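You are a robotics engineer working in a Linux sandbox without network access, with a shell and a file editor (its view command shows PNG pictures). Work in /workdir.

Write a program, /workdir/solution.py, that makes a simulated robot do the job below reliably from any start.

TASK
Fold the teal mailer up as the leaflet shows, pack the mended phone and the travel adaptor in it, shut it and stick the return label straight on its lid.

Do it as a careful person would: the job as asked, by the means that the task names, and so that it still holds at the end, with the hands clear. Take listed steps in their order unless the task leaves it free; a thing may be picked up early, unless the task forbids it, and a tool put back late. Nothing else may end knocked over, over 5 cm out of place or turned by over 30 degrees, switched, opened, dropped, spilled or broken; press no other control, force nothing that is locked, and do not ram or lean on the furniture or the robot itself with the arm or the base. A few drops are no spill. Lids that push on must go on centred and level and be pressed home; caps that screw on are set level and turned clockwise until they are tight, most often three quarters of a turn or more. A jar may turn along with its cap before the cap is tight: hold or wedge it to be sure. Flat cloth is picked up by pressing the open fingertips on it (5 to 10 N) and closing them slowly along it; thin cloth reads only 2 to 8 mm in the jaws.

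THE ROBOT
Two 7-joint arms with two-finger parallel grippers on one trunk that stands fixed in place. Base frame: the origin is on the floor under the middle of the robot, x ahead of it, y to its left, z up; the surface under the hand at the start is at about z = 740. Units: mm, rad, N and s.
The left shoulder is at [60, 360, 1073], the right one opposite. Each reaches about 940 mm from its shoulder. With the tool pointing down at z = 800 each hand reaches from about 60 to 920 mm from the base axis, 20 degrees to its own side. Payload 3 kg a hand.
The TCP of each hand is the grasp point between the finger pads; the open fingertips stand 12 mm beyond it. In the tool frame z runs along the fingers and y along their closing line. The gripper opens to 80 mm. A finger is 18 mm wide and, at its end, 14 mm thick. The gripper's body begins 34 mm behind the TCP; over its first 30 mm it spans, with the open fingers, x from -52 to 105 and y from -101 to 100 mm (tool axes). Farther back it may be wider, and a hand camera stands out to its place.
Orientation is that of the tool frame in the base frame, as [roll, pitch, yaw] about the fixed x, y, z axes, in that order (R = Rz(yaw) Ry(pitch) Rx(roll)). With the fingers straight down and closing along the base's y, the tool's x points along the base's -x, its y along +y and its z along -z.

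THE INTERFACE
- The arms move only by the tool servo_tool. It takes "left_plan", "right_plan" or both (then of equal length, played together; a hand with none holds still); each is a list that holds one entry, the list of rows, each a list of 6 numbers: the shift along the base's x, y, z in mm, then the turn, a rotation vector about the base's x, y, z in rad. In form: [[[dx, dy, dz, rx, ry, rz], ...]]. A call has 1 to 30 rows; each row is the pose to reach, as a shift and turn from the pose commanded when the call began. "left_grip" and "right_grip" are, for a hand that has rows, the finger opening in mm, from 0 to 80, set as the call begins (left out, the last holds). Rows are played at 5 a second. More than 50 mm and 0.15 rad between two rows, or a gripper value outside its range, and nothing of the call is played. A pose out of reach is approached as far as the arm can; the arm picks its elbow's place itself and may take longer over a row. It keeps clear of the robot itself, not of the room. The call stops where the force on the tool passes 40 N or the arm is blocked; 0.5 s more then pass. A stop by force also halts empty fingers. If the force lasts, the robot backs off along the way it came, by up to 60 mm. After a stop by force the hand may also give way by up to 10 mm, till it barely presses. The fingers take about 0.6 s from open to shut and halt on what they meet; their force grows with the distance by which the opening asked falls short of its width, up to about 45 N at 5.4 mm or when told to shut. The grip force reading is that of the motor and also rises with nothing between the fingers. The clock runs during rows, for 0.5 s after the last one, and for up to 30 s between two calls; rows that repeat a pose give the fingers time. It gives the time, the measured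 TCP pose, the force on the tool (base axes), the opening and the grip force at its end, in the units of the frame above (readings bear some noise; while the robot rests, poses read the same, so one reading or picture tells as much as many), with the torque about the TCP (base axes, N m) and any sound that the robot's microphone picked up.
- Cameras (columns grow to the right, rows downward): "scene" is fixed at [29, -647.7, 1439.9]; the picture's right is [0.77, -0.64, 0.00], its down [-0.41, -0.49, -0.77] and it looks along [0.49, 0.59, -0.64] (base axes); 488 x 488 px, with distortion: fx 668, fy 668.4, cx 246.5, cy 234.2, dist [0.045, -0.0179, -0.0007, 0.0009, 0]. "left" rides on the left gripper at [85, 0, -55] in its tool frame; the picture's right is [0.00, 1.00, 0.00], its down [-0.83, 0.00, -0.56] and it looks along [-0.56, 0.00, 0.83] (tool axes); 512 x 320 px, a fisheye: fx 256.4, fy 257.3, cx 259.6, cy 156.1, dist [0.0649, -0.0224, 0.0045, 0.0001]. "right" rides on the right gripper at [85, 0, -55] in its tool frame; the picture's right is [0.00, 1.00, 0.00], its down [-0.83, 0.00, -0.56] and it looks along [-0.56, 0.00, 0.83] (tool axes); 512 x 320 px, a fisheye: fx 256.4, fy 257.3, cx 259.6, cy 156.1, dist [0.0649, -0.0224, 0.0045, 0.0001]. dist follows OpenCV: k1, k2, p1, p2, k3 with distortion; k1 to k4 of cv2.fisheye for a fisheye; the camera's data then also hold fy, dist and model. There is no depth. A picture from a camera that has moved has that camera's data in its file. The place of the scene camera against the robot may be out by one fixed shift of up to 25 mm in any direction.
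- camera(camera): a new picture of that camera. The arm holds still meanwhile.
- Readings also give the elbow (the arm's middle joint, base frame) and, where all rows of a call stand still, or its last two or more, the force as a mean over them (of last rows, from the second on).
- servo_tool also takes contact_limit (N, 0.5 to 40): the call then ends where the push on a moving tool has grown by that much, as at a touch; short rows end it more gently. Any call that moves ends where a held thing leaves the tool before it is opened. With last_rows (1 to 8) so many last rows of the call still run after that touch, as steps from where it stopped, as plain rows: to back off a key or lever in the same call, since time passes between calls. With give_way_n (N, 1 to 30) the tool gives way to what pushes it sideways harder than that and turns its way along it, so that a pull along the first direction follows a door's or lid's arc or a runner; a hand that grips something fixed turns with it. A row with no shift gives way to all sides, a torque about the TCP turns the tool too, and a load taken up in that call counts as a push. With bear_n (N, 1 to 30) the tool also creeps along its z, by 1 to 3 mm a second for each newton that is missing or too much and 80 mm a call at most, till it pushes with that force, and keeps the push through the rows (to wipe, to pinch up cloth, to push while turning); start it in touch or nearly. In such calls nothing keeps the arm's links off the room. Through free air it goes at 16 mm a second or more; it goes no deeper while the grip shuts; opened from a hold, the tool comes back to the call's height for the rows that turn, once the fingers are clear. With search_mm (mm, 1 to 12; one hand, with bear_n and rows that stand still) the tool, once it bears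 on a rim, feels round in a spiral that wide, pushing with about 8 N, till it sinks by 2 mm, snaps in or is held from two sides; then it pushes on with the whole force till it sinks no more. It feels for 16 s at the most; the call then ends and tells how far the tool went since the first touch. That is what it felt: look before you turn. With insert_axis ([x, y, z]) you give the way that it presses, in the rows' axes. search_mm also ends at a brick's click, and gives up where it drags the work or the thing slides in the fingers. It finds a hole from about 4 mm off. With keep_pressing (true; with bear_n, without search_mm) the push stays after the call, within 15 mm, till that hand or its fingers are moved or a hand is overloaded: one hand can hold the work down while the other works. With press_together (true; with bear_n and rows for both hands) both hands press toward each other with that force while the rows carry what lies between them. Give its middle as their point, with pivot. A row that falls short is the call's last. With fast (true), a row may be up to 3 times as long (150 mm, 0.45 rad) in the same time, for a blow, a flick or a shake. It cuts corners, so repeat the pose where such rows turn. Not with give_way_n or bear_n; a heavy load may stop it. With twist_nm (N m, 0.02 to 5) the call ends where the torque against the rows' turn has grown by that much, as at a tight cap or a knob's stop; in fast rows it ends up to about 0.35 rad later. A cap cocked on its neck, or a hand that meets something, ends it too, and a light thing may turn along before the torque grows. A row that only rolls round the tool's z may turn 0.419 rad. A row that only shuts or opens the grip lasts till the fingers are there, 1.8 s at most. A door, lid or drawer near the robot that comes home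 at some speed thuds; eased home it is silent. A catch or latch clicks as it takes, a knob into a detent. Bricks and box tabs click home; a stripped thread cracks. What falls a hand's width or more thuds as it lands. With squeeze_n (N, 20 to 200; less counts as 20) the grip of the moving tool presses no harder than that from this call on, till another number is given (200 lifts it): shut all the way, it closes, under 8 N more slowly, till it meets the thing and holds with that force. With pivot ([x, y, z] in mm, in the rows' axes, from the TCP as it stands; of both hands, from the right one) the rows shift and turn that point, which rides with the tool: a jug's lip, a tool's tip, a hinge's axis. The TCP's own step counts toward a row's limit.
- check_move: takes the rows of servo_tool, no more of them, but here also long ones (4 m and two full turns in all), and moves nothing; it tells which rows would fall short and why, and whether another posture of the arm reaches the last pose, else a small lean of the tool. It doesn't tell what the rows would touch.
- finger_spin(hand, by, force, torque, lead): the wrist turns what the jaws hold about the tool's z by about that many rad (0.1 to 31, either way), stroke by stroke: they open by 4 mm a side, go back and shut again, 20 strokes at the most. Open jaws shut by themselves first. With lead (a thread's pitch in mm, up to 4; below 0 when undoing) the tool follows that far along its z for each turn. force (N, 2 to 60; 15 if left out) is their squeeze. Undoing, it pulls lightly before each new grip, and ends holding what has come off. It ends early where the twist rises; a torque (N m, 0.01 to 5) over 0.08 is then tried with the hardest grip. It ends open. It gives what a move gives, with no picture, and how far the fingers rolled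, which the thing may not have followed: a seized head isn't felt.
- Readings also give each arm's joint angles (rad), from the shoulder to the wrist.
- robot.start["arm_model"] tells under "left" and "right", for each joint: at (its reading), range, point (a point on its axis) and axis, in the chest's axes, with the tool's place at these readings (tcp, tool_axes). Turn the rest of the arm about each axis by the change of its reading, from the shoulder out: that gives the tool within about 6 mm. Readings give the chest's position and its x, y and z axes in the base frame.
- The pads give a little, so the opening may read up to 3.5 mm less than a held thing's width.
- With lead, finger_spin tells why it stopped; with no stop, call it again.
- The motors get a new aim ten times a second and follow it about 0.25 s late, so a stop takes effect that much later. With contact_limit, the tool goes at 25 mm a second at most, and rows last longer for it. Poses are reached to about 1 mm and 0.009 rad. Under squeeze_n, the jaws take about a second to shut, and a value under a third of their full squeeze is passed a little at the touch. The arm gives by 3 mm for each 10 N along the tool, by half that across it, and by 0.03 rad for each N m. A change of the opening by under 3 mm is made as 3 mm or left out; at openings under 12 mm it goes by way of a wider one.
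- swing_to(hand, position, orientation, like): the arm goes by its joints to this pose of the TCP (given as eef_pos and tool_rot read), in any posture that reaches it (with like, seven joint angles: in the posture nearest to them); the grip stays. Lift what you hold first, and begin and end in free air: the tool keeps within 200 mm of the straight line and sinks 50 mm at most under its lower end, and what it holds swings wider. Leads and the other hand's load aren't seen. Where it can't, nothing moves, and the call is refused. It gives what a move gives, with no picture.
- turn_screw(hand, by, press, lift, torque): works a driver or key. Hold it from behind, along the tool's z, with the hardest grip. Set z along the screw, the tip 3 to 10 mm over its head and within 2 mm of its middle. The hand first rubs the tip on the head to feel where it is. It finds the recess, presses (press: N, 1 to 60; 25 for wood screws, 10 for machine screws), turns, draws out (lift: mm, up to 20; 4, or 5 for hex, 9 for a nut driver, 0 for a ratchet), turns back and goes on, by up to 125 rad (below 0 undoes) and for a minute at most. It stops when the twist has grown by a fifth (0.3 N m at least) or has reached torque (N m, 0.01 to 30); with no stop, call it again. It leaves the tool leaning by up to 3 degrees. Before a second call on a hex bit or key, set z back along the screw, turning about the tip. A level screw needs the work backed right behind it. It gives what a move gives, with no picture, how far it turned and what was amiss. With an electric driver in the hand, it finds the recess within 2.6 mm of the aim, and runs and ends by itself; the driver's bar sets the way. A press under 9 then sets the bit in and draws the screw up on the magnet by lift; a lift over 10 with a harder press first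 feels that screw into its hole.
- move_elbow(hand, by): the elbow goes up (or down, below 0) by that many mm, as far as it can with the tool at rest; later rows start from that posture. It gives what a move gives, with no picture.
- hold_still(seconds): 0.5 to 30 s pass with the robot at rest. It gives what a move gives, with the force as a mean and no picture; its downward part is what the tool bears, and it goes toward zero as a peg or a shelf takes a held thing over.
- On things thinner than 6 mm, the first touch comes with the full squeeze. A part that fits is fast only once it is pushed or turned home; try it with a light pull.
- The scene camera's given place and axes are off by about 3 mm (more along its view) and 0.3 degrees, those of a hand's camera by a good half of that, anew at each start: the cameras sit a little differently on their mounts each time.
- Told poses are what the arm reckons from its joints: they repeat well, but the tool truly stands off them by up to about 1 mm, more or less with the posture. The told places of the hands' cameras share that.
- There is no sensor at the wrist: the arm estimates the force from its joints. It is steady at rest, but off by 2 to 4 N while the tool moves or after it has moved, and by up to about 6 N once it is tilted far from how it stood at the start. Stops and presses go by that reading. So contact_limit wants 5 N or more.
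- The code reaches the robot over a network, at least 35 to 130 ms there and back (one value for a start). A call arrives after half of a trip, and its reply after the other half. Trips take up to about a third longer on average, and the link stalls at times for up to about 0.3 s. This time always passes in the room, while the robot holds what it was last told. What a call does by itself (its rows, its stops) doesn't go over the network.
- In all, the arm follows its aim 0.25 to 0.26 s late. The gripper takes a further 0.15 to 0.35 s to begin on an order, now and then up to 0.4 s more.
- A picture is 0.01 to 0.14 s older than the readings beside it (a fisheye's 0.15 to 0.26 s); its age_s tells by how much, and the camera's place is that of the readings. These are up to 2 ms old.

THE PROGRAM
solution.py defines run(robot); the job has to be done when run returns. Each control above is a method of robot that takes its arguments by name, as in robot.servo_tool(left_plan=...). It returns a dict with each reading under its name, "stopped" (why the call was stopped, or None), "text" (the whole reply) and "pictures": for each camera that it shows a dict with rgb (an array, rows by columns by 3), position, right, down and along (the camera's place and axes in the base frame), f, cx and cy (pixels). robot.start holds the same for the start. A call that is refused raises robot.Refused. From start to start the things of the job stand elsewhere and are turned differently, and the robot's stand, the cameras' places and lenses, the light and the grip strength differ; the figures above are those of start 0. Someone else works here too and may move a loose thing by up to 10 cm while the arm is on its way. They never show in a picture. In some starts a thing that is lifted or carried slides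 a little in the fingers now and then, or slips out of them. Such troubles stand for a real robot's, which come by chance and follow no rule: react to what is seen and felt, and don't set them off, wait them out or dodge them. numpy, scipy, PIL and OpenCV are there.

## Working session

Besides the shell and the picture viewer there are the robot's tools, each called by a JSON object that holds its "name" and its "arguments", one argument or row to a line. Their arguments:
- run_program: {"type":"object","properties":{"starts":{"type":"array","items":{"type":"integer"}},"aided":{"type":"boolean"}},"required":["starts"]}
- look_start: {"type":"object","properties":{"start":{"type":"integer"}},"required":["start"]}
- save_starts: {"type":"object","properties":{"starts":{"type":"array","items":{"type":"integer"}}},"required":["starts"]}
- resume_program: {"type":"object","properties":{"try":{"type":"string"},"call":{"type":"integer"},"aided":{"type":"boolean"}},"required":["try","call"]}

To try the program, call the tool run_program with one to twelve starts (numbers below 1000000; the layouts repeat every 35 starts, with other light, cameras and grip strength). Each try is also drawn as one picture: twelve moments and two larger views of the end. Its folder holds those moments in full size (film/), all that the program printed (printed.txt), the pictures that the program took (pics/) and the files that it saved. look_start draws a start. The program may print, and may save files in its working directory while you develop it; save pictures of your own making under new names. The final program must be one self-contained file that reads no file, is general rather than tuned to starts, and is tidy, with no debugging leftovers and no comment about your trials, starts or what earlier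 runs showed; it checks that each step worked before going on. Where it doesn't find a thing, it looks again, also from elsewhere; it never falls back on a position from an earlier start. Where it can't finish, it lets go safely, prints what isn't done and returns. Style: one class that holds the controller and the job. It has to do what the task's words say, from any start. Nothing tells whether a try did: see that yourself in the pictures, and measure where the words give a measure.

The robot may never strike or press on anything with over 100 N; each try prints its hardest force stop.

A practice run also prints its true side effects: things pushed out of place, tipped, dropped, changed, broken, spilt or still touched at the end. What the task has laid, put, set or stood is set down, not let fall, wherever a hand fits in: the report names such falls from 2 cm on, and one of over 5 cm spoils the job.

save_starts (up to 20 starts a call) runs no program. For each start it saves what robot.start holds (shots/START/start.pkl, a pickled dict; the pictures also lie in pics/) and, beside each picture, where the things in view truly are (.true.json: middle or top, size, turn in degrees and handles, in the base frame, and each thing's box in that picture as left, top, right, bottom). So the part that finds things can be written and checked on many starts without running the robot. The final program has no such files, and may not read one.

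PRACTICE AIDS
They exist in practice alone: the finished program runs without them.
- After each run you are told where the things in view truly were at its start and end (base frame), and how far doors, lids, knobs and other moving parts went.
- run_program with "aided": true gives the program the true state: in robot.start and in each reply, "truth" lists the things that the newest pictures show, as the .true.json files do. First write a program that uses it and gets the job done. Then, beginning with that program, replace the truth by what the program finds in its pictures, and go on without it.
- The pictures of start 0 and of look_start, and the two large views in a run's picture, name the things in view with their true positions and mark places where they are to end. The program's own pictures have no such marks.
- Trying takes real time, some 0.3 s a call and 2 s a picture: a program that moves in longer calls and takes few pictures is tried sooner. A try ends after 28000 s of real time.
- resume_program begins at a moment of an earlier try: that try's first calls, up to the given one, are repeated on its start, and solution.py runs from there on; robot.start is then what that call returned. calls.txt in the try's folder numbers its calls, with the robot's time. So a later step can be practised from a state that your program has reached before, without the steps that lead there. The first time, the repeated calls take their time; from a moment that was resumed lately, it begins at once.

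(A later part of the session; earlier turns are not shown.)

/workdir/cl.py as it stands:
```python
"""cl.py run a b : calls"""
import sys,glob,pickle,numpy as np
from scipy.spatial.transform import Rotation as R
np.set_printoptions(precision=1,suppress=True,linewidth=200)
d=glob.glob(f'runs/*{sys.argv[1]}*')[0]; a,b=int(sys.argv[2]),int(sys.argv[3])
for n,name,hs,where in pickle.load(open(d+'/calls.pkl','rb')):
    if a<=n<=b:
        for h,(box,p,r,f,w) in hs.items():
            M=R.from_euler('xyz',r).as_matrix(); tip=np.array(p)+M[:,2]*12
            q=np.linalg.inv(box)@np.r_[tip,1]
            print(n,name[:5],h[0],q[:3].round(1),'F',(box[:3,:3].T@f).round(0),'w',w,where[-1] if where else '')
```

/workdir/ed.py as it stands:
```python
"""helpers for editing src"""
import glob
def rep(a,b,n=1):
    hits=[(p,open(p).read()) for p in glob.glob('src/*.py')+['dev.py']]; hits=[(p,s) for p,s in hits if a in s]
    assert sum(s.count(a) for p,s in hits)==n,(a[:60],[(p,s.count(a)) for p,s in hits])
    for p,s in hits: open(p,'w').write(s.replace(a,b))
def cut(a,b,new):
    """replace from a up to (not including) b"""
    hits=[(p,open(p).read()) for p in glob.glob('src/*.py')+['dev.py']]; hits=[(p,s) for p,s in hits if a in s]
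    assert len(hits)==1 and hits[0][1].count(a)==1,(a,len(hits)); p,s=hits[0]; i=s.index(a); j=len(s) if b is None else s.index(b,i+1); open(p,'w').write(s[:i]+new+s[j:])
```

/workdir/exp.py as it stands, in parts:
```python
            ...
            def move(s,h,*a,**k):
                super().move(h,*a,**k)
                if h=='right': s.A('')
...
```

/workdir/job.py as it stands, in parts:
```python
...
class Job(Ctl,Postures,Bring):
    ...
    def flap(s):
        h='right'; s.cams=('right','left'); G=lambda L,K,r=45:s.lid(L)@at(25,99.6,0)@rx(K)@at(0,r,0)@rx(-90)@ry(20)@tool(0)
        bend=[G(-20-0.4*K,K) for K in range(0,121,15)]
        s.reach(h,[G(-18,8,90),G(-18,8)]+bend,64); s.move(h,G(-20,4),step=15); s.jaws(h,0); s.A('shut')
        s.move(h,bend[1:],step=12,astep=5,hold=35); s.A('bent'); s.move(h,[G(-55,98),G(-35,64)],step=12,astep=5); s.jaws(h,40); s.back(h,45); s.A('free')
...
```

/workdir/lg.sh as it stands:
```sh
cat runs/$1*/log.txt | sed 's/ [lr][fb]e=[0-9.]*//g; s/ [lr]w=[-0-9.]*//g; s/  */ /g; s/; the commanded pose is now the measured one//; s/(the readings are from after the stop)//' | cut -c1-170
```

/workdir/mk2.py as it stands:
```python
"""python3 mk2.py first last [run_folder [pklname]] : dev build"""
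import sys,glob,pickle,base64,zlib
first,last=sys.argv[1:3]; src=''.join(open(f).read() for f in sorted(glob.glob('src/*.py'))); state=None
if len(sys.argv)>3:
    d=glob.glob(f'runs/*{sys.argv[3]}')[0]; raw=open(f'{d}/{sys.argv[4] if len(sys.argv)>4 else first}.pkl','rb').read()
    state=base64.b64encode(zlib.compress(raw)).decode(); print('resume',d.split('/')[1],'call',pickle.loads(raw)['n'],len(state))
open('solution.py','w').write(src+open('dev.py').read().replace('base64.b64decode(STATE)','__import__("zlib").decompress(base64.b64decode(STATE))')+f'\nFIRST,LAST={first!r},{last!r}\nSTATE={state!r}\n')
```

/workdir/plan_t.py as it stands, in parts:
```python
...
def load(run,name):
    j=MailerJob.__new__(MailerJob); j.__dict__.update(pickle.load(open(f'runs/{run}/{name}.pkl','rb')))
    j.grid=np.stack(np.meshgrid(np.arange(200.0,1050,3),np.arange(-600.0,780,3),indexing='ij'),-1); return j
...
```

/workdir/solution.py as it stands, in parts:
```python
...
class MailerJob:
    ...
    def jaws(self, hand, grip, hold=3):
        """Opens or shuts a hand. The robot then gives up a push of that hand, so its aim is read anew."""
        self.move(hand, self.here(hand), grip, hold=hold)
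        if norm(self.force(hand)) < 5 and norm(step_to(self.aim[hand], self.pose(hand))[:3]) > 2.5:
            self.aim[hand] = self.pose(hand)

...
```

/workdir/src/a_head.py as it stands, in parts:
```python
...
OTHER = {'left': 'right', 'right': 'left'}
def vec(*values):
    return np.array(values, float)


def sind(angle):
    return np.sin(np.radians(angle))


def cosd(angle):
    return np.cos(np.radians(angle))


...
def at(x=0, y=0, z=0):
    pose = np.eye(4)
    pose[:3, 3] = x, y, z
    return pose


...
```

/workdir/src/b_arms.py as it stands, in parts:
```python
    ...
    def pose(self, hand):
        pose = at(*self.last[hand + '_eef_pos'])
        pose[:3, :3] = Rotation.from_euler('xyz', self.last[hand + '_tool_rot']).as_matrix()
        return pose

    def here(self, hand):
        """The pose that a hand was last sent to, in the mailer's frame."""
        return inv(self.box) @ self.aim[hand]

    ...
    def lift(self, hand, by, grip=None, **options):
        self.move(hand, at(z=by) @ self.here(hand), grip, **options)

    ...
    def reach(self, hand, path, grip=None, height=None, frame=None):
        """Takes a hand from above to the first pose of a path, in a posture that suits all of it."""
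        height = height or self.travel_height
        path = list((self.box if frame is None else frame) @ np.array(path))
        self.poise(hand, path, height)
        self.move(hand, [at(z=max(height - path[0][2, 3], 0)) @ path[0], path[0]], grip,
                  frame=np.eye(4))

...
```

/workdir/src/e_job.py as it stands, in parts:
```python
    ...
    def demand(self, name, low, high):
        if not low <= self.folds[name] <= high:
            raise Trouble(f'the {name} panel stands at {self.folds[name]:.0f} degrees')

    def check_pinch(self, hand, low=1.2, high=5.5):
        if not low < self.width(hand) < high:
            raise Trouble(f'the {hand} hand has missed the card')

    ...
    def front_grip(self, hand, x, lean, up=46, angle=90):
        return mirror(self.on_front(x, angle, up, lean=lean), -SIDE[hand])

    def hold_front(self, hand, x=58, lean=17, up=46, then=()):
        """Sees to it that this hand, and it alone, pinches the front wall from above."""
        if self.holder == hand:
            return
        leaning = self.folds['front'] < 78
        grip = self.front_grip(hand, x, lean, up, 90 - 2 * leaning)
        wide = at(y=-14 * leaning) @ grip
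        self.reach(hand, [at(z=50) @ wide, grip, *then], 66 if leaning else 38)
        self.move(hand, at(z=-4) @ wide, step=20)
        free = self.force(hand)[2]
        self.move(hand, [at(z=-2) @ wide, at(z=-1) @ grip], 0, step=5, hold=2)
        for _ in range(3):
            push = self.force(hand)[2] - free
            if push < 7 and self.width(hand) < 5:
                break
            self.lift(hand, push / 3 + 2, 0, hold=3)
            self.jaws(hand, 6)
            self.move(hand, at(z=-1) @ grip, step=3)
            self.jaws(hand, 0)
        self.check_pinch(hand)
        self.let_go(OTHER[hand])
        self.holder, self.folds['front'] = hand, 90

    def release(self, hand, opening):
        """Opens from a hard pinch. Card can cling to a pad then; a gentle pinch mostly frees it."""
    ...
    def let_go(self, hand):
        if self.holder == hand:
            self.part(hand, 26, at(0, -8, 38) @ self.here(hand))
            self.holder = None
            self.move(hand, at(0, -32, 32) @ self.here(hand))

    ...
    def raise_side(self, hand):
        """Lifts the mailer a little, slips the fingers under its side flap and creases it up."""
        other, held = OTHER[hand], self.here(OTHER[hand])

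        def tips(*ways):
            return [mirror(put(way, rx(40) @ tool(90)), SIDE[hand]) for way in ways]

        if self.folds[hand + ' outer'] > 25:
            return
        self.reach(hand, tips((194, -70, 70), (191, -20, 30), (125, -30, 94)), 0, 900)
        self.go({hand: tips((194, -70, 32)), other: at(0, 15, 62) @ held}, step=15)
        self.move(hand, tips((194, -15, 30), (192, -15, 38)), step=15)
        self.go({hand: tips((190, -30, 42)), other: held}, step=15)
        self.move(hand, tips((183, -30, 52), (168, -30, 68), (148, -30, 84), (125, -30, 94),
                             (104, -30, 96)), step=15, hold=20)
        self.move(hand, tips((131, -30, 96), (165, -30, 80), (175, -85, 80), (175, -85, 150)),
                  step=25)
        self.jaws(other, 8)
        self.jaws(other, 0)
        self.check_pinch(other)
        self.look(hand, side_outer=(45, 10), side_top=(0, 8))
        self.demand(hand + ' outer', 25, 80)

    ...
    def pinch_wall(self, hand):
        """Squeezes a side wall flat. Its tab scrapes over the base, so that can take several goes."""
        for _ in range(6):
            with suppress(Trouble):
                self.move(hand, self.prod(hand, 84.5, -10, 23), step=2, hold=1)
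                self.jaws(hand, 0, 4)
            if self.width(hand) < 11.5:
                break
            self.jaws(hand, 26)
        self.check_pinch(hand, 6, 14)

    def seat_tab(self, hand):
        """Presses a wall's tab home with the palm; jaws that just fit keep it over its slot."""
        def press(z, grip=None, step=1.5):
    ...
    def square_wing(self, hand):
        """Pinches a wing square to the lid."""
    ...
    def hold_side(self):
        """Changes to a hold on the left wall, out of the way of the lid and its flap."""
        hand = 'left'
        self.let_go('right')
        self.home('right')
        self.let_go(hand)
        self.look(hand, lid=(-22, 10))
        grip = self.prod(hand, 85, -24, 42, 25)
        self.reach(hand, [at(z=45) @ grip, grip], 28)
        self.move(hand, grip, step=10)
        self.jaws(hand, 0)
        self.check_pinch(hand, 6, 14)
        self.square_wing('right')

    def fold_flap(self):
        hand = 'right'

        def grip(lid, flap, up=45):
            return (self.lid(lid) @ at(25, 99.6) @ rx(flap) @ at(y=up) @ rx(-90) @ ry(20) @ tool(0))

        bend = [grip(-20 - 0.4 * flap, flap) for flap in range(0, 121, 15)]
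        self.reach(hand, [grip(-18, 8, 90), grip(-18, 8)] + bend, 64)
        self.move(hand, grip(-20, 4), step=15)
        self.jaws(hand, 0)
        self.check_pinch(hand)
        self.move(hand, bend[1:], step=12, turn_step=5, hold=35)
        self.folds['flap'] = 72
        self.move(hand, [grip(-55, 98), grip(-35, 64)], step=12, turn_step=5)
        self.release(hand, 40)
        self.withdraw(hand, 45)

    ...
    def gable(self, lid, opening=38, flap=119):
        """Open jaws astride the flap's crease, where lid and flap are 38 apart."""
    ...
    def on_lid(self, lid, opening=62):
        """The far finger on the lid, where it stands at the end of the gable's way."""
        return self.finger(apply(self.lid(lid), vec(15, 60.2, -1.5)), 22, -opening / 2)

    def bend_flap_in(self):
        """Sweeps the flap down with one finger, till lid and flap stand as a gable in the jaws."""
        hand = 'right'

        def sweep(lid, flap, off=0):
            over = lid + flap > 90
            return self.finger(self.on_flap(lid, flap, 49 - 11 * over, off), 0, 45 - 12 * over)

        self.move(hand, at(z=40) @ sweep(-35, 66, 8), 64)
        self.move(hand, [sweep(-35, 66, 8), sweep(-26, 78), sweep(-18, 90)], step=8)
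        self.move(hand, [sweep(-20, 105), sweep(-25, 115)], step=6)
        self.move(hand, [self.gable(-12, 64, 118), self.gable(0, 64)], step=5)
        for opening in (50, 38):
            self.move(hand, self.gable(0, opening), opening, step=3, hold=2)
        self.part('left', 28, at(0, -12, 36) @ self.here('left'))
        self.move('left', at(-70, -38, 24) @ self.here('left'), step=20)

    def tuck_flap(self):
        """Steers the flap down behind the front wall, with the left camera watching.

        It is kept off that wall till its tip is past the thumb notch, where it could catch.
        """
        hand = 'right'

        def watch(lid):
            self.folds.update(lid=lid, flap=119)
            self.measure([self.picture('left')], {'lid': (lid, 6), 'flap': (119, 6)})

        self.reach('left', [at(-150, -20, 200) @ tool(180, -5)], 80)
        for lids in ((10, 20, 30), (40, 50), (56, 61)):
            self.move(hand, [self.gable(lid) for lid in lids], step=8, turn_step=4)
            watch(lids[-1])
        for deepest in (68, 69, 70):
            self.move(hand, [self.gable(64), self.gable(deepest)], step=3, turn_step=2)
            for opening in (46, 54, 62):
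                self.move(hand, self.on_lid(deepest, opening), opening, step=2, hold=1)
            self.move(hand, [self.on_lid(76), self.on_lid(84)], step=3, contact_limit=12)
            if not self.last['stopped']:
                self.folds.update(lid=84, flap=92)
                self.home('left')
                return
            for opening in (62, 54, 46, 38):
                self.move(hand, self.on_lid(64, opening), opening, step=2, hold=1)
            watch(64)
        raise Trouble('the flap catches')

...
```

{"name": "resume_program", "arguments": {
  "try": "134_start22",
  "call": 239,
  "aided": true
}}

```text
start 22: the program ran to its end; ended at 564 s after 99 calls; force stops 0; side effects: ret box front is still touched; picture: runs/137_start22/film.png
truly, at the start (base frame, mm): teal mailer middle [492.0, -27.0, 741.0], turned -78.0 degrees; mended phone middle [698.0, 176.0, 748.0], turned -167.0 degrees; teal mailer inside top [496.0, -26.0, 743.0], turned -78.0 degrees; travel adaptor middle [561.0, 293.0, 751.0], turned 45.0 degrees; return label middle [519.0, -379.0, 815.0], turned -78.0 degrees; teal mailer left back ear middle [550.0, 95.0, 741.0], turned to 0.0 degrees (shut 90.0, open 0.0); teal mailer left inner wall middle [454.0, 158.0, 741.0], turned to -0.0 degrees (shut 90.0, open 0.0); teal mailer left lid wing middle [633.0, 105.0, 741.0], turned to 0.0 degrees (shut 90.0, open 0.0); teal mailer left wall top middle [461.0, 125.0, 741.0], turned to -0.0 degrees (shut 90.0, open 0.0); teal mailer left outer wall middle [468.0, 91.0, 741.0], turned to -0.0 degrees (shut 90.0, open 0.0); label feeder middle [569.0, -369.0, 777.0], turned -78.0 degrees; teal mailer right inner wall middle [531.0, -212.0, 741.0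], turned to -0.0 degrees (shut 90.0, open 0.0); teal mailer right back ear middle [594.0, -115.0, 741.0], turned to 0.0 degrees (shut 90.0, open 0.0); teal mailer right wall top middle [524.0, -178.0, 741.0], turned to -0.0 degrees (shut 90.0, open 0.0); teal mailer right lid wing middle [674.0, -91.0, 741.0], turned to 0.0 degrees (shut 90.0, open 0.0); teal mailer right outer wall middle [517.0, -144.0, 741.0], turned to -0.0 degrees (shut 90.0, open 0.0)
truly, at the end (base frame, mm): teal mailer middle [545.0, 154.0, 749.0], turned -83.0 degrees; mended phone middle [784.0, 423.0, 748.0], turned -90.0 degrees; teal mailer inside top [549.0, 154.0, 750.0], turned -83.0 degrees; travel adaptor middle [778.0, 324.0, 751.0], turned 90.0 degrees; return label middle [519.0, -379.0, 815.0], turned -78.0 degrees; teal mailer left front ear middle [494.0, 237.0, 791.0], turned to 81.7 degrees (shut 90.0, open 0.0); teal mailer front wall middle [483.0, 147.0, 785.0], turned to 62.5 degrees (shut 90.0, open 0.0); teal mailer left outer wall middle [530.0, 273.0, 749.0], turned to 1.0 degrees (shut 90.0, open 0.0); teal mailer left back ear middle [580.0, 247.0, 779.0], turned to 82.7 degrees (shut 90.0, open 0.0); teal mailer left wall top middle [526.0, 308.0, 749.0], turned to -0.0 degrees (shut 90.0, open 0.0); teal mailer back wall middle [611.0, 162.0, 770.0], turned to 67.1 degrees (shut 90.0, open 0.0); teal mailer right front ear middle [515.0, 62.0, 793.0], turned to 82.1 degrees (shut 90.0, open 0.0); teal mailer left inner wall middle [522.0, 341.0, 749.0], turned to -0.0 degrees (shut 90.0, open 0.0); teal mailer right inner wall middle [573.0, -6.0, 817.0], turned to 0.8 degrees (shut 90.0, open 0.0); teal mailer right back ear middle [602.0, 73.0, 781.0],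 turned to 83.7 degrees (shut 90.0, open 0.0); teal mailer right outer wall middle [561.0, 43.0, 771.0], turned to 41.3 degrees (shut 90.0, open 0.0)
truly, parts that move: teal mailer left back ear turns from 90 (shut) to 0 (open) degrees: 0 at the start, 0 to 83.4 on the way, 82.7 at the end; teal mailer left inner wall turns from 90 (shut) to 0 (open) degrees: -0 at the start, -0 to -0 on the way, -0 at the end; teal mailer left lid wing turns from 90 (shut) to 0 (open) degrees: 0 at the start, -3.3 to 0 on the way, -3.3 at the end; teal mailer left wall top turns from 90 (shut) to 0 (open) degrees: -0 at the start, -0 to -0 on the way, -0 at the end; teal mailer left outer wall turns from 90 (shut) to 0 (open) degrees: -0 at the start, -0 to 1 on the way, 1 at the end; teal mailer right inner wall turns from 90 (shut) to 0 (open) degrees: -0 at the start, -0 to 1.4 on the way, 0.8 at the end; teal mailer right back ear turns from 90 (shut) to 0 (open) degrees: 0 at the start, 0 to 84 on the way, 83.7 at the end; teal mailer right wall top turns from 90 (shut) to 0 (open) degrees: -0 at the start, -0 to 1.3 on the way, 0.7 at the end
The mailer is folded, packed, shut and labelled.
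```

{"name": "resume_program", "arguments": {
  "try": "134_start18",
  "call": 601,
  "aided": true
}}

```text
start 18: the program ran to its end; ended at 1048 s after 42 calls; force stops 2, the hardest at 52 N; side effects: none; picture: runs/138_start18/film.png
truly, at the start (base frame, mm): teal mailer middle [627.0, 129.0, 741.0], turned -161.0 degrees; mended phone middle [738.0, 386.0, 748.0], turned -52.0 degrees; teal mailer inside top [628.0, 126.0, 743.0], turned -161.0 degrees; travel adaptor middle [432.0, 356.0, 751.0], turned -173.0 degrees; return label middle [591.0, -208.0, 815.0], turned -98.0 degrees; teal mailer right back ear middle [552.0, 17.0, 741.0], turned to 0.0 degrees (shut 90.0, open 0.0); teal mailer right lid wing middle [587.0, -59.0, 741.0], turned to 0.0 degrees (shut 90.0, open 0.0); teal mailer right inner wall middle [449.0, 67.0, 741.0], turned to -0.0 degrees (shut 90.0, open 0.0); teal mailer right wall top middle [481.0, 78.0, 741.0], turned to -0.0 degrees (shut 90.0, open 0.0); teal mailer right outer wall middle [514.0, 90.0, 741.0], turned to -0.0 degrees (shut 90.0, open 0.0); label feeder middle [642.0, -215.0, 777.0], turned -98.0 degrees; teal mailer lid middle [681.0, -26.0, 741.0], turned to -0.0 degrees (shut 90.0, open 0.0); teal mailer back wall middle [654.0, 51.0, 741.0], turned to -0.0 degrees (shut 90.0, open 0.0); teal mailer right front ear middle [498.0, 171.0, 741.0], turned to -0.0 degrees (shut 90.0, open 0.0); teal mailer tuck flap middle [707.0, -99.0, 741.0], turned to -0.0 degrees (shut 90.0, open 0.0); teal mailer front wall middle [599.0, 207.0, 741.0], turned to 0.0 degrees (shut 90.0, open 0.0)
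truly, at the end (base frame, mm): teal mailer middle [533.0, 105.0, 741.0], turned -92.0 degrees; return label middle [591.0, -208.0, 815.0], turned -98.0 degrees; teal mailer right wall top middle [530.0, 20.0, 805.0], turned to 89.3 degrees (shut 90.0, open 0.0); teal mailer right lid wing middle [532.0, 28.0, 779.0], turned to 89.6 degrees (shut 90.0, open 0.0); teal mailer right outer wall middle [530.0, 16.0, 773.0], turned to 89.6 degrees (shut 90.0, open 0.0); teal mailer right inner wall middle [530.0, 24.0, 774.0], turned to 90.0 degrees (shut 90.0, open 0.0); teal mailer lid middle [533.0, 105.0, 802.0], turned to 91.5 degrees (shut 90.0, open 0.0); teal mailer back wall middle [584.0, 103.0, 773.0], turned to 91.2 degrees (shut 90.0, open 0.0); teal mailer left wall top middle [535.0, 190.0, 805.0], turned to 90.0 degrees (shut 90.0, open 0.0); teal mailer tuck flap middle [484.0, 106.0, 772.0], turned to 88.1 degrees (shut 90.0, open 0.0); teal mailer front wall middle [481.0, 106.0, 773.0], turned to 89.2 degrees (shut 90.0, open 0.0); teal mailer left outer wall middle [535.0, 193.0, 773.0], turned to 89.6 degrees (shut 90.0, open 0.0); teal mailer left lid wing middle [536.0, 181.0, 779.0], turned to 91.0 degrees (shut 90.0, open 0.0); teal mailer left inner wall middle [535.0, 186.0, 774.0], turned to 89.3 degrees (shut 90.0, open 0.0); label feeder middle [642.0, -215.0, 777.0], turned -98.0 degrees; mailer leaflet middle [962.0, 20.0, 873.0], turned -93.0 degrees
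truly, parts that move: teal mailer right back ear turns from 90 (shut) to 0 (open) degrees: 0 at the start, -0.8 to 144.3 on the way, 89.5 at the end; teal mailer right lid wing turns from 90 (shut) to 0 (open) degrees: 0 at the start, -17.6 to 172 on the way, 89.6 at the end; teal mailer right inner wall turns from 90 (shut) to 0 (open) degrees: -0 at the start, -0.2 to 109.6 on the way, 90 at the end; teal mailer right wall top turns from 90 (shut) to 0 (open) degrees: -0 at the start, -0 to 99.1 on the way, 89.3 at the end; teal mailer right outer wall turns from 90 (shut) to 0 (open) degrees: -0 at the start, -2.1 to 90.4 on the way, 89.6 at the end; teal mailer lid turns from 90 (shut) to 0 (open) degrees: -0 at the start, -65.4 to 91.5 on the way, 91.5 at the end; teal mailer back wall turns from 90 (shut) to 0 (open) degrees: -0 at the start, -0.3 to 137.8 on the way, 91.2 at the end; teal mailer right front ear turns from 90 (shut) to 0 (open) degrees: -0 at the start, -0.5 to 137.4 on the way, 89.4 at the end
The mailer is folded, packed, shut and labelled.
```

```bash
cd /workdir; cat runs/137*/log.txt | cut -c6-60 | paste -sd'|' | sed 's/  */ /g' | cut -c1-2600; echo; sh lg.sh 138 | sed 's/ ro=.*ri=[0-9.]*//; s/ l\[[^]]*\] F[0-9]* w80//' | head -40
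```

```text
 8 w 8.9 gf 2.7 405.2| 0 w 8.9 gf 2.0 411.4| again w 8.9 gf 2.3 412.8| lift w 8.9 gf 2.5 414.1| reopen w 5.3 gf 5.8 422.4| 14 w 14.2 gf 1.1 424.3| 0 w 6.7 gf 5.4 430.4| again w 6.7 gf 5.4 431.8| lift w 6.7 gf 5.1 433.1| reopen w 3.2 gf 6.3 441.6| 8 w 8.4 gf 1.8 443.9| 0 w 5.5 gf 20.3 445.6| again w 5.5 gf 20.3 446.9| lift w 5.3 gf 19.8 448.3| reopen w 8.0 gf 17.9 451.9| 8 w 9.3 gf 4.1 453.8| 0 w 8.6 gf 23.1 455.6| again w 8.6 gf 23.5 456.9| lift w 8.6 gf 23.1 458.2| reopen w 8.9 gf 23.1 462.7| 14 w 14.4 gf 2.0 464.4| 0 w 8.0 gf 23.3 466.4| again w 8.0 gf 22.9 467.7| lift w 8.0 gf 23.0 469.1| reopen w 9.1 gf 22.8 473.3| 11 w 14.2 gf 0.8 475.2| 0 w 9.3 gf 22.9 476.5| again w 9.3 gf 22.4 477.9| lift w 9.3 gf 23.4 479.2| reopen w 8.7 gf 23.4 483.1| 6 w 8.9 gf 7.7 484.4| 0 w 8.6 gf 22.9 486.0| again w 8.4 gf 23.3 487.3| lift w 8.4 gf 23.2 488.7| reopen w 9.3 gf 22.8 492.9| 6 w 9.5 gf 9.5 494.2| 0 w 9.1 gf 22.9 495.9| again w 9.1 gf 22.4 497.3| lift w 9.1 gf 23.1 498.6| reopen w 9.5 gf 22.8 502.9| 14 w 14.1 gf 1.0 504.6| 0 w 8.4 gf 23.0 506.6| again w 8.4 gf 22.7 507.9| lift w 8.4 gf 24.2 509.3| reopen w 9.3 gf 23.0 513.5| 8 w 9.7 gf 5.3 514.9| 0 w 8.9 gf 22.9 516.6| again w 8.9 gf 23.0 518.0| lift w 8.9 gf 23.4 519.3| reopen w 8.7 gf 13.2 523.2| 14 w 14.1 gf 1.2 524.9| 0 w 9.1 gf 22.7 527.1| again w 9.1 gf 22.9 528.4| lift w 8.9 gf 22.7 529.8| reopen w 9.3 gf 22.5 533.6| 11 w 10.3 gf 4.0 535.5| 0 w 8.9 gf 23.2 537.2| again w 8.9 gf 23.0 538.6| lift w 8.9 gf 23.1 539.9| reopen w 8.9 gf 22.6 544.2| 6 w 8.9 gf 9.4 545.5| 0 w 8.7 gf 23.1 547.1| again w 8.6 gf 22.9 548.4| lift w 8.6 gf 23.3 549.8| reopen w 8.9 gf 23.0 553.8| 8 w 9.1 gf 3.1 555.2| 0 w 8.4 gf 23.9 556.7| again w 8.4 gf 23.0 558.1| lift w 8.4 gf 22.8 559.4| reopen w 9.1 gf 23.2 563.5| F=62.5 b=67.1 lfe=81.7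 lbe=82.7 rfe=82.1 rbe=83.7 ro=

[595] F=90.3 b=91.0 l=26.5 K=122.6 lt=90.0 (1.1 1.9 1.1) r[ 14. 0.1 123. ] F3 w38
[596] measure True 0.76 [] (1.1 1.9 1.1) -> (2.5 1.5 0.0) lid=26/26 flap=122/123
[597] # ['stopped in row 1 (right hand): the held thing left the tool']
[599] F=90.3 b=91.0 l=46.7 K=121.6 (1.5 1.4 0.0) r[ 14.4 -14.6 103.5] F4 w38
[600] measure True 0.72 [] (1.5 1.4 0.0) -> (2.1 1.6 0.1) lid=48/47 flap=121/122
[602] F=90.3 b=91.1 l=58.8 K=120.0 (2.1 -0.4 -0.9) r[ 14.2 -19.9 91.4] F4 w38
[603] measure True 0.77 [] (2.1 -0.4 -0.9) -> (2.8 1.0 -0.7) lid=62/59 flap=119/120
[605] F=90.3 b=91.1 l=66.9 K=117.1 (1.8 -2.0 -0.7) r[ 14.4 -22.1 82.8] F5 w38
[607] F=90.3 b=91.2 l=67.7 K=105.5 (0.8 -2.0 -0.7) r[ 14.6 -25.2 80.2] F2 w46
[609] F=90.1 b=91.2 l=66.8 K=105.7 (0.8 0.0 0.3) r[ 15. -28.7 78.4] F3 w55
[611] F=89.9 b=91.2 l=65.7 K=105.9 (-0.3 2.0 0.3) r[ 15. -31.9 77.1] F4 w62
[613] F=89.7 b=91.2 l=83.1 K=96.0 (-0.3 2.0 1.3) r[ 14.9 -37.2 61.3] F4 w62
[619] F=89.4 b=91.0 l=91.5 K=88.1 (-0.3 2.0 1.3) r[ 15.1 -37.3 53.5] F3 w62
[622] F=89.2 b=91.2 l=91.5 K=88.1 (-0.3 2.0 1.3) r[ 14.9 -37.3 52.7] F12 w62
[624] F=89.2 b=91.2 l=91.5 K=88.1 lt=90.0 (-0.3 2.0 1.3) r[ 15.6 -37.5 108. ] F2 w62
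[626] F=89.2 l=91.5 K=88.1 lo=89.6 lt=90.0 li=89.3 rt=89.3 (-0.3 2.0 1.3) r[ 14.7 -37.4 279.3] F1 w62
[630] F=89.2 b=91.2 l=91.5 K=88.1 lt=90.0 (-0.3 2.0 1.3) r[116.8 15.2 227.5] F2 w80
[631] measure True 0.97 [0.96, 0.97, 0.96] (-0.3 2.0 1.3) -> (-1.3 -0.5 0.1) lid=89/92 flap=88/88
```

```bash
cd /workdir; ls runs/135_start22/pics | head -5; grep -n -B6 -A6 "jaws(other, 8)\|grip=8\|,8)" job.py | head -60; python3 - <<'E'
import pickle,glob
for r in ('134_start0','134_start10','134_start18','134_start31','134_start1'):
  for nm in ('clamp_left','roll_left'):
    th=pickle.load(open(f'runs/{r}/{nm}.pkl','rb'))['th']; m=th['teal mailer']
    print(r,nm,m['centre'],[ (k[12:],th[k]['centre'][2],th[k]['n']-m['n']) for k in th if 'outer' in k or 'front wall' in k], {k:v for k,v in m.items() if k not in('centre','box','name')} if r=='134_start0' else '')
E
```

```text
279_scene.json
279_scene.png
281_scene.json
281_scene.png
283_scene.json
78-        s.move(h,[T(131,-30,98),T(165,-30,80),T(175,-85,80),T(175,-85,150)],step=25); s.sense(); s.A('free')
79-    def swap2(s): s.hold_front('right',s.wall(1,90,35,0),40); s.let_go('left')
80-    def wedge(s,a,roll,w=62):
81-        p=at(-88,51.5,1.5)@rx(a-90)@V(0,-38,50.8,1); return put(p[:3],rx(-roll)@mirror(ry(78)@tool(180),-1),(-9,-w/2-14,0))
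82-    def vee(s):
83-        h='left'; W=s.wedge; press=dict(bear_n=20,insert_axis=[0,0,-1])
84:        s.reach(h,[at(-50,0,8)@W(64,16),at(0,0,8)@W(64,16),W(90,0)],62); s.move(h,at(0,0,7)@W(64,16),step=15); s.A('over')
85-        s.move(h,[W(64,16)]*2+[W(a,16) for a in range(66,91,2)]+[W(90,0)],step=3,astep=3,hold=3,**press); s.A('dragged')
86-        s.move(h,at(0,3,-1.5)@s.here(h),46,hold=6,keep_pressing=True,**press); s.A('clamped'); s.let_go('right')
87-    def roll(s,h='right'):
88-        s.side=SIDE[h]; P=lambda x,z,out=0:s.prod(x,-10,z,4,out)
89-        s.reach(h,[P(225,45,35),P(131,98),P(73,64),P(85,22)],0); s.move(h,[P(195,55,35),P(165,80,28),P(135,97,14),P(106,100)],step=15); s.A('upright')
90-        s.move(h,[P(92,98),P(78,92),P(73,76)],step=8); s.A('over'); s.move(h,P(73,66),step=4); s.A(66)
--
150-        h='left'; s.home('right'); s.let_go(h); s.side=-1; G=s.prod(85,-24,42,25)
151-        s.reach(h,[at(0,0,45)@G,G],28); s.move(h,G,step=10); s.jaws(h,0); s.A('held')
152-    def ridge(s,p,lean,off): return put(p[:3],rx(lean)@ry(8)@tool(0),(0,off,12))
153-    def flap(s):
154-        h='right'; s.cams=('right','left'); G=lambda L,K,r=45:s.lid(L)@at(25,99.6,0)@rx(K)@at(0,r,0)@rx(-90)@ry(20)@tool(0)
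155-        bend=[G(-20-0.4*K,K) for K in range(0,121,15)]
156:        s.reach(h,[G(-18,8,90),G(-18,8)]+bend,64); s.move(h,G(-20,4),step=15); s.jaws(h,0); s.A('shut')
157-        s.move(h,bend[1:],step=12,astep=5,hold=35); s.A('bent'); s.move(h,[G(-55,98),G(-35,64)],step=12,astep=5); s.jaws(h,40); s.back(h,45); s.A('free')
158-    def tuck(s):
159-        h='right'; w=64; s.fs=-np.sign(tool(0)[1,1])
160-        T=lambda L,K,gap=0,k=None:s.ridge(s.lid(L)@at(15,99.6,0)@rx(K)@V(0,49-11*(L+K>90),-1.5-gap,1),0,s.fs*(w/2+(13 if L+K<=90 else 1)))
161:        path=[at(0,0,40)@T(-35,66,8),T(-35,66,8),T(-26,78),T(-18,90),T(-20,105),T(-25,115)]
162-        s.move(h,path[0],w); s.move(h,path[1:4],step=8); s.A('mid'); s.move(h,path[4:],step=6); s.A('over')
163-    def gable(s,L,lean,w,K=119,jaw=None):
164-        a=(L-lean)*D; b=(180-K)*D-a; d=(w-1.5/np.cos(a)-1.5/np.cos(b))/(np.tan(a)+np.tan(b))
165-        return s.ridge(s.lid(L)@at(15,99.6,0)@rx(K)@V(0,d/np.cos(b)+1.5*np.tan(b),-1.5,1),lean,s.fs*(jaw or w)/2)
166-    def shut(s):
167-        h='right'; G=s.gable; P=lambda L,w:s.ridge(s.lid(L)@V(15,68,-1.5,1),30,-s.fs*w/2)
--
177-    def tab(s,a,w,out=0,z=0,b=0): return put((-36,32-42.7*cosd(b)-(21.3+out)*cosd(a),z+42.7*sind(b)+(21.3+out)*sind(a)),rx(42)@tool(0),(0,w/2,1))
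178-    def take(s):
179-        h='right'; s.home(h); s.ang(h,'scene'); t=s.th['return label']; keep=s.box; s.box=at(*t['centre'][:2],815.3)@rz(t['yaw']); E=s.tab
180-        s.reach(h,[E(0,26,30,40),E(0,26,24,-5),E(45,0)],26); s.move(h,[E(0,26,24,-5),E(0,26,0,-5)],step=10)
181-        s.move(h,[E(a,26,a/30) for a in(0,15,30,43)],step=3); F0=V(*s.last[h+'_ft_force']); s.move(h,E(45,12,1),12,step=3); s.loose(h,E(48,0,2),0,step=2,hold=4); G=s.here(h); c=G[:3,3]
182-        for twist in(3,3,4,5,3,6):
183:            for y,z in((-5,2),(-3,8),(-3,14)):
184-                s.loose(h,at(*c)@at(0,y,z)@ry(twist)@at(*-c)@G,step=2,astep=2,hold=3); F=np.linalg.norm(s.last[h+'_ft_force']-F0); print(twist,y,z,round(F))
185-                if z>2 and F>6: break
186-            else: break
187-            s.loose(h,at(0,1,-1)@G,step=3)
188-        s.move(h,at(0,-10,60)@G,step=15); s.LB('off'); s.box=keep
189-    def stick(s):
190-        h='right'; s.frame(); s.box=s.box@at(20,1,64.5); E=s.tab
191-        s.reach(h,[E(48,0,2,50,52),E(48,0,2,0,0)]); s.move(h,E(48,0,2,6,52),step=15)
192-        s.move(h,[E(48,0,2,0,b) for b in(52,40,30,20,10,4)],step=4)
193-        o='left'; P=lambda x,y,z:put((x,y,z),rx(-30)@tool(90),(9,0,12))
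194:        s.reach(o,[P(-110,90,70),P(-20,40,30),P(-20,24,0)],0); s.move(o,[P(-20,40,30),P(-20,24,8)],step=15); s.move(o,P(-20,24,-3),step=2,hold=3); s.st(o); s.LB('pressed','left')
195-        s.loose(h,E(48,8,4,1,4),8,step=2,hold=3); s.loose(h,E(48,8,22,1,4),step=3); s.move(h,[E(48,8,60,1,4),at(150,-20,30)@E(48,8,60,1,4)]); s.home(h); s.up(o,30); s.LB('alone','left')
196-        s.move(o,put((0,0,12),tool(90)),step=20)
197-        for y,k in((21,1),(0,-1),(-21,1)):
198-            for x in(-29*k,0,29*k):
199-                s.move(o,put((x,y,5),tool(90)),step=12); s.move(o,put((x,y,-3.5+y/40),tool(90)),step=2.5,hold=1); print(np.round(s.last[o+'_ft_force']),end=''); s.up(o,9)
200-        s.move(o,at(0,-50,120)@tool(90,20)); s.LB('above','left'); s.home(o)
134_start0 clamp_left [530.0, 141.0, 742.0] [('front wall', 774.0, 0), ('right outer wall', 775.0, -8), ('left outer wall', 742.0, 0)] {'size': [176.0, 103.0, 3.0], 'yaw': -90.0, 'tilt': 0, 'foot_top_z': [740.0, 744.0], 'n': 279}
134_start0 roll_left [531.0, 79.0, 742.0] [('front wall', 773.0, 0), ('right outer wall', 773.0, 0), ('left outer wall', 775.0, -8)] {'size': [176.0, 103.0, 3.0], 'yaw': -90.0, 'tilt': 0, 'foot_top_z': [740.0, 743.0], 'n': 388}
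134_start10 clamp_left [531.0, 141.0, 743.0] [('right outer wall', 776.0, -8), ('left outer wall', 743.0, 0), ('front wall', 776.0, 0)] 
134_start10 roll_left [529.0, 79.0, 742.0] [('right outer wall', 773.0, 0), ('left outer wall', 764.0, -4), ('front wall', 773.0, 0)] 
134_start18 clamp_left [531.0, 248.0, 743.0] [('front wall', 776.0, 0), ('right outer wall', 775.0, -8), ('left outer wall', 743.0, 0)] 
134_start18 roll_left [531.0, 109.0, 742.0] [('front wall', 773.0, 0), ('right outer wall', 773.0, 0), ('left outer wall', 763.0, -4)] 
134_start31 clamp_left [531.0, 215.0, 743.0] [('left outer wall', 743.0, 0), ('right outer wall', 775.0, -8), ('front wall', 776.0, 0)] 
134_start31 roll_left [530.0, 80.0, 742.0] [('left outer wall', 779.0, -8), ('right outer wall', 773.0, 0), ('front wall', 773.0, 0)] 
134_start1 clamp_left [530.0, 198.0, 742.0] [('left outer wall', 743.0, 0), ('front wall', 775.0, 0), ('right outer wall', 776.0, -8)] 
134_start1 roll_left [530.0, 100.0, 742.0] [('left outer wall', 777.0, -8), ('front wall', 773.0, 0), ('right outer wall', 773.0, 0)] 
```

```bash
cd /workdir; grep -l "jaws(other, 8)" runs/*/solution.py | cut -d/ -f2 | sort -n | head -3; for n in $(grep -l "def raise_side" runs/*/solution.py | cut -d/ -f2 | sort -n | cut -d_ -f1 | uniq); do f=$(ls runs/${n}_*/solution.py | head -1); echo $n $(grep -c "jaws(other, 8)" $f) $(ls -d runs/${n}_* | wc -l); done | paste -sd'|'; python3 - <<'E'
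import pickle,glob
for d in sorted(glob.glob('runs/1[0-3]*'),key=lambda d:int(d[5:].split('_')[0])):
    if 'jaws(other, 8)' in open(d+'/solution.py').read(): continue
    o=[]
    for nm in ('clamp_left','roll_left'):
        try: m=pickle.load(open(f'{d}/{nm}.pkl','rb'))['th']['teal mailer']; o.append((m['centre'][2],m['tilt']))
        except Exception: pass
    if o: print(d[5:],o,end='; ')
E
```

```text
123_start0
123_start14
123_start17
096 0 1|100 0 1|101 0 1|102 0 3|103 0 1|104 0 1|105 0 1|106 0 1|107 0 1|108 0 1|109 0 1|110 0 1|111 0 1|112 0 1|113 0 1|114 0 1|115 0 1|116 0 1|117 0 1|118 0 1|119 0 12|120 0 1|121 0 1|122 0 1|123 1 12|124 1 1|125 1 1|126 1 1|127 1 1|128 1 1|129 1 1|130 1 12|131 1 1|132 1 1|133 1 1|134 1 12|135 1 1|136 1 1|137 1 1|138 1 1
102_start2 [(742.0, 0)]; 114_start2 [(743.0, 1)]; 116_start2 [(743.0, 1)]; 118_start2 [(747.0, 4)]; 119_start27 [(742.0, 0)]; 119_start18 [(742.0, 1)]; 119_start23 [(742.0, 0)]; 119_start7 [(742.0, 1), (742.0, 1)]; 119_start8 [(742.0, 0), (742.0, 1)]; 119_start4 [(742.0, 0)]; 119_start33 [(742.0, 0)]; 
```

```bash
cd /workdir; python3 - <<'E'
exec(open('ed.py').read())
rep('''other: held}, step=15)''','''other: at(z=-3.5) @ held}, step=15)''')
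rep('''        self.jaws(other, 8)
        self.jaws(other, 0)
        self.check_pinch(other)
''','''        self.lift(other, -3.5, step=2, hold=2, contact_limit=12)
        self.move(other, at(z=self.pose(other)[2, 3] - self.TABLE - held[2, 3]) @ held)
        self.check_pinch(other)
''')
rep('''        leaning = self.folds['front'] < 78
        grip = self.front_grip(hand, x, lean, up, 90 - 2 * leaning)
        wide = at(y=-14 * leaning) @ grip
''','''        leaning = self.folds['front'] < 78
        angle = 70 if self.folds['front'] < 46 else 90 - 2 * leaning
        grip = self.front_grip(hand, x, lean, up, angle)
        wide = at(*leaning * vec(0, -14 * sind(angle), -14 * cosd(angle))) @ grip
''')
rep('''        self.check_pinch(hand)
        self.let_go(OTHER[hand])
''','''        self.check_pinch(hand)
        if angle < 88:
            self.move(hand, [self.front_grip(hand, x, lean, up, a) for a in (80, 90)], step=10)
        self.let_go(OTHER[hand])
''')
rep('''            for opening in (46, 54, 62):
                self.move(hand, self.on_lid(deepest, opening), opening, step=2, hold=1)
''','''            for more, opening in ((1, 46), (2, 54), (4, 62)):
                self.move(hand, self.on_lid(deepest + more, opening), opening, step=2, hold=1)
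''')
rep('''for deepest in (68, 69, 70):''','''for deepest in (68, 69, 69):''')
rep('''        """Changes to a hold on the left wall, out of the way of the lid and its flap."""
        hand = 'left'
''','''        """Changes to a hold on the left wall, out of the way of the lid and its flap."""
        hand = 'left'
        self.demand('lid', -80, 12)
''')
rep('''        bend = [grip(-20 - 0.4 * flap, flap) for flap in range(0, 121, 15)]
''','''        if self.folds['flap'] > 55:
            return
        bend = [grip(-20 - 0.4 * flap, flap) for flap in range(0, 121, 15)]
''')
rep('''        self.move(hand, at(z=40) @ sweep(-35, 66, 8), 64)
''','''        if self.here(hand)[2, 3] > 260:
            self.reach(hand, [at(z=40) @ sweep(-35, 66, 8), self.gable(0), self.on_lid(90)])
        self.move(hand, at(z=40) @ sweep(-35, 66, 8), 64)
''')
E
python3 cl.py 134_start18 583 593; python3 mk2.py raise_right roll_right 134_start22 raise_right_
```

```text
583 servo r [ 20.8  92.2 175.9] F [ 0.  2. -1.] w 3.7 release:1132
584 servo r [ 20.8  92.2 175.9] F [ 0.  2. -1.] w 14.7 release:1131
585 servo r [ 20.7  92.  175.4] F [ 1.  0. -1.] w 2.9 release:1132
586 servo r [ 20.9  92.2 175.5] F [ 0.  1. -1.] w 14.7 release:1131
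587 servo r [ 20.9  92.2 175.5] F [ 0.  1. -1.] w 3.5 release:1132
588 servo r [ 20.9  92.2 175.5] F [ 0.  1. -1.] w 39.6 release:1135
589 servo r [ 36.8  71.6 212.8] F [-1.  2. -1.] w 39.6 withdraw:289
590 servo r [ 14.5 136.3 233.5] F [-1.  1. -0.] w 63.6 shut_lid:1559
591 servo r [ 15.3  81.3 175.9] F [0. 3. 0.] w 63.6 shut_lid:1560
592 servo r [ 15.2  89.5 157.6] F [2. 2. 2.] w 63.6 shut_lid:1561
593 servo r [ 15.2  47.5 140.2] F [-0.  2.  3.] w 63.8 shut_lid:1562
resume 134_start22 call 258 299660
```

```bash
cd /workdir; python3 - <<'E'
exec(open('ed.py').read())
rep('''        if self.here(hand)[2, 3] > 260:
            self.reach(hand, [at(z=40) @ sweep(-35, 66, 8), self.gable(0), self.on_lid(90)])
''','')
rep('''        if self.folds['flap'] > 55:
            return
        bend = [grip(-20 - 0.4 * flap, flap) for flap in range(0, 121, 15)]
''','''        bend = [grip(-20 - 0.4 * flap, flap) for flap in range(0, 121, 15)]
        if self.folds['flap'] > 55:
            self.reach(hand, [grip(-35, 64, 95), self.gable(0), self.on_lid(90)], 64)
            return
''')
rep('''        self.check_pinch(hand, 6, 14)
        self.square_wing('right')
''','''        self.check_pinch(hand, 6, 14)
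        if self.folds['flap'] < 55:
            self.square_wing('right')
''')
E
python3 mk2.py raise_right roll_right 134_start22 raise_right_
```

```text
resume 134_start22 call 258 299660
```

{"name": "resume_program", "arguments": {
  "try": "134_start22",
  "call": 258,
  "aided": true
}}

```text
start 22: the program ran to its end; ended at 602 s after 103 calls; force stops 2, the hardest at 62 N; side effects: none; picture: runs/139_start22/film.png
truly, at the start (base frame, mm): teal mailer middle [492.0, -27.0, 741.0], turned -78.0 degrees; mended phone middle [698.0, 176.0, 748.0], turned -167.0 degrees; teal mailer inside top [496.0, -26.0, 743.0], turned -78.0 degrees; travel adaptor middle [561.0, 293.0, 751.0], turned 45.0 degrees; return label middle [519.0, -379.0, 815.0], turned -78.0 degrees; teal mailer left back ear middle [550.0, 95.0, 741.0], turned to 0.0 degrees (shut 90.0, open 0.0); teal mailer left inner wall middle [454.0, 158.0, 741.0], turned to -0.0 degrees (shut 90.0, open 0.0); teal mailer left lid wing middle [633.0, 105.0, 741.0], turned to 0.0 degrees (shut 90.0, open 0.0); teal mailer left wall top middle [461.0, 125.0, 741.0], turned to -0.0 degrees (shut 90.0, open 0.0); teal mailer left outer wall middle [468.0, 91.0, 741.0], turned to -0.0 degrees (shut 90.0, open 0.0); label feeder middle [569.0, -369.0, 777.0], turned -78.0 degrees; teal mailer right inner wall middle [531.0, -212.0, 741.0], turned to -0.0 degrees (shut 90.0, open 0.0); teal mailer right back ear middle [594.0, -115.0, 741.0], turned to 0.0 degrees (shut 90.0, open 0.0); teal mailer right wall top middle [524.0, -178.0, 741.0], turned to -0.0 degrees (shut 90.0, open 0.0); teal mailer right lid wing middle [674.0, -91.0, 741.0], turned to 0.0 degrees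 (shut 90.0, open 0.0); teal mailer right outer wall middle [517.0, -144.0, 741.0], turned to -0.0 degrees (shut 90.0, open 0.0)
truly, at the end (base frame, mm): teal mailer middle [545.0, 140.0, 741.0], turned -95.0 degrees; mended phone middle [784.0, 423.0, 748.0], turned -90.0 degrees; teal mailer inside top [549.0, 140.0, 743.0], turned -95.0 degrees; travel adaptor middle [778.0, 324.0, 751.0], turned 90.0 degrees; teal mailer tuck flap middle [597.0, 135.0, 932.0], turned to 0.2 degrees (shut 90.0, open 0.0); teal mailer right lid wing middle [590.0, 36.0, 854.0], turned to -5.1 degrees (shut 90.0, open 0.0); teal mailer lid middle [596.0, 135.0, 854.0], turned to -1.1 degrees (shut 90.0, open 0.0); teal mailer right wall top middle [538.0, 55.0, 805.0], turned to 90.1 degrees (shut 90.0, open 0.0); teal mailer left lid wing middle [606.0, 235.0, 854.0], turned to -2.3 degrees (shut 90.0, open 0.0); teal mailer right outer wall middle [537.0, 52.0, 773.0], turned to 89.6 degrees (shut 90.0, open 0.0); teal mailer right inner wall middle [538.0, 59.0, 774.0], turned to 89.2 degrees (shut 90.0, open 0.0); teal mailer right back ear middle [566.0, 53.0, 771.0], turned to 89.5 degrees (shut 90.0, open 0.0); teal mailer back wall middle [596.0, 136.0, 773.0], turned to 90.4 degrees (shut 90.0, open 0.0); teal mailer left inner wall middle [561.0, 328.0, 742.0], turned to -0.0 degrees (shut 90.0, open 0.0); teal mailer front wall middle [493.0, 144.0, 773.0], turned to 89.5 degrees (shut 90.0, open 0.0); teal mailer left wall top middle [558.0, 294.0, 742.0], turned to 0.0 degrees (shut 90.0, open 0.0)
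truly, parts that move: teal mailer left back ear turns from 90 (shut) to 0 (open) degrees: 0 at the start, 0 to 83.4 on the way, 80.4 at the end; teal mailer left inner wall turns from 90 (shut) to 0 (open) degrees: -0 at the start, -0 to -0 on the way, -0 at the end; teal mailer left lid wing turns from 90 (shut) to 0 (open) degrees: 0 at the start, -3.3 to 0 on the way, -2.3 at the end; teal mailer left wall top turns from 90 (shut) to 0 (open) degrees: -0 at the start, -0 to -0 on the way, 0 at the end; teal mailer left outer wall turns from 90 (shut) to 0 (open) degrees: -0 at the start, -0 to 2.4 on the way, 0.6 at the end; teal mailer right inner wall turns from 90 (shut) to 0 (open) degrees: -0 at the start, -0 to 114.6 on the way, 89.2 at the end; teal mailer right back ear turns from 90 (shut) to 0 (open) degrees: 0 at the start, 0 to 90 on the way, 89.5 at the end; teal mailer right wall top turns from 90 (shut) to 0 (open) degrees: -0 at the start, -0 to 90.1 on the way, 90.1 at the end
The mailer is folded, packed, shut and labelled.
```

```bash
cd /workdir; sh lg.sh 139 | cut -c1-140 | head -12; python3 mk2.py survey stick_label
```

```text
[258] == raise_right 430 0
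[274] # ["stopped in row 4 (left hand): the force on the tool changed by as much as was asked; the commanded pose now lies on the row's line
[280] measure True 0.96 [0.58, 0.96, 0.58] (0.4 -0.9 0.3) -> (-1.6 -2.1 -0.2) flap=5/0
[280] == clamp_left 466 88
[297] measure True 0.93 [] (-1.7 -1.1 -0.2) -> (-1.6 1.5 -0.1)
[315] measure True 0.92 [0.6, 0.6] (-4.7 1.2 1.9) -> (-1.7 -1.7 0.1) back=93/92 left front ear=83/79 left back ear=83/78
[315] == roll_right 518 209
[335] # ['stopped in row 2 (right hand): the force on the tool passed its limit at 49 N ']
[345] # ['stopped in row 2 (right hand): the force on the tool passed its limit at 62 N ']
[346] # ['heard: click']
[361] measure True 0.96 [] (1.7 -5.4 0.1) -> (-2.5 -3.1 -0.2) right outer=91/90 right inner=90/89
```

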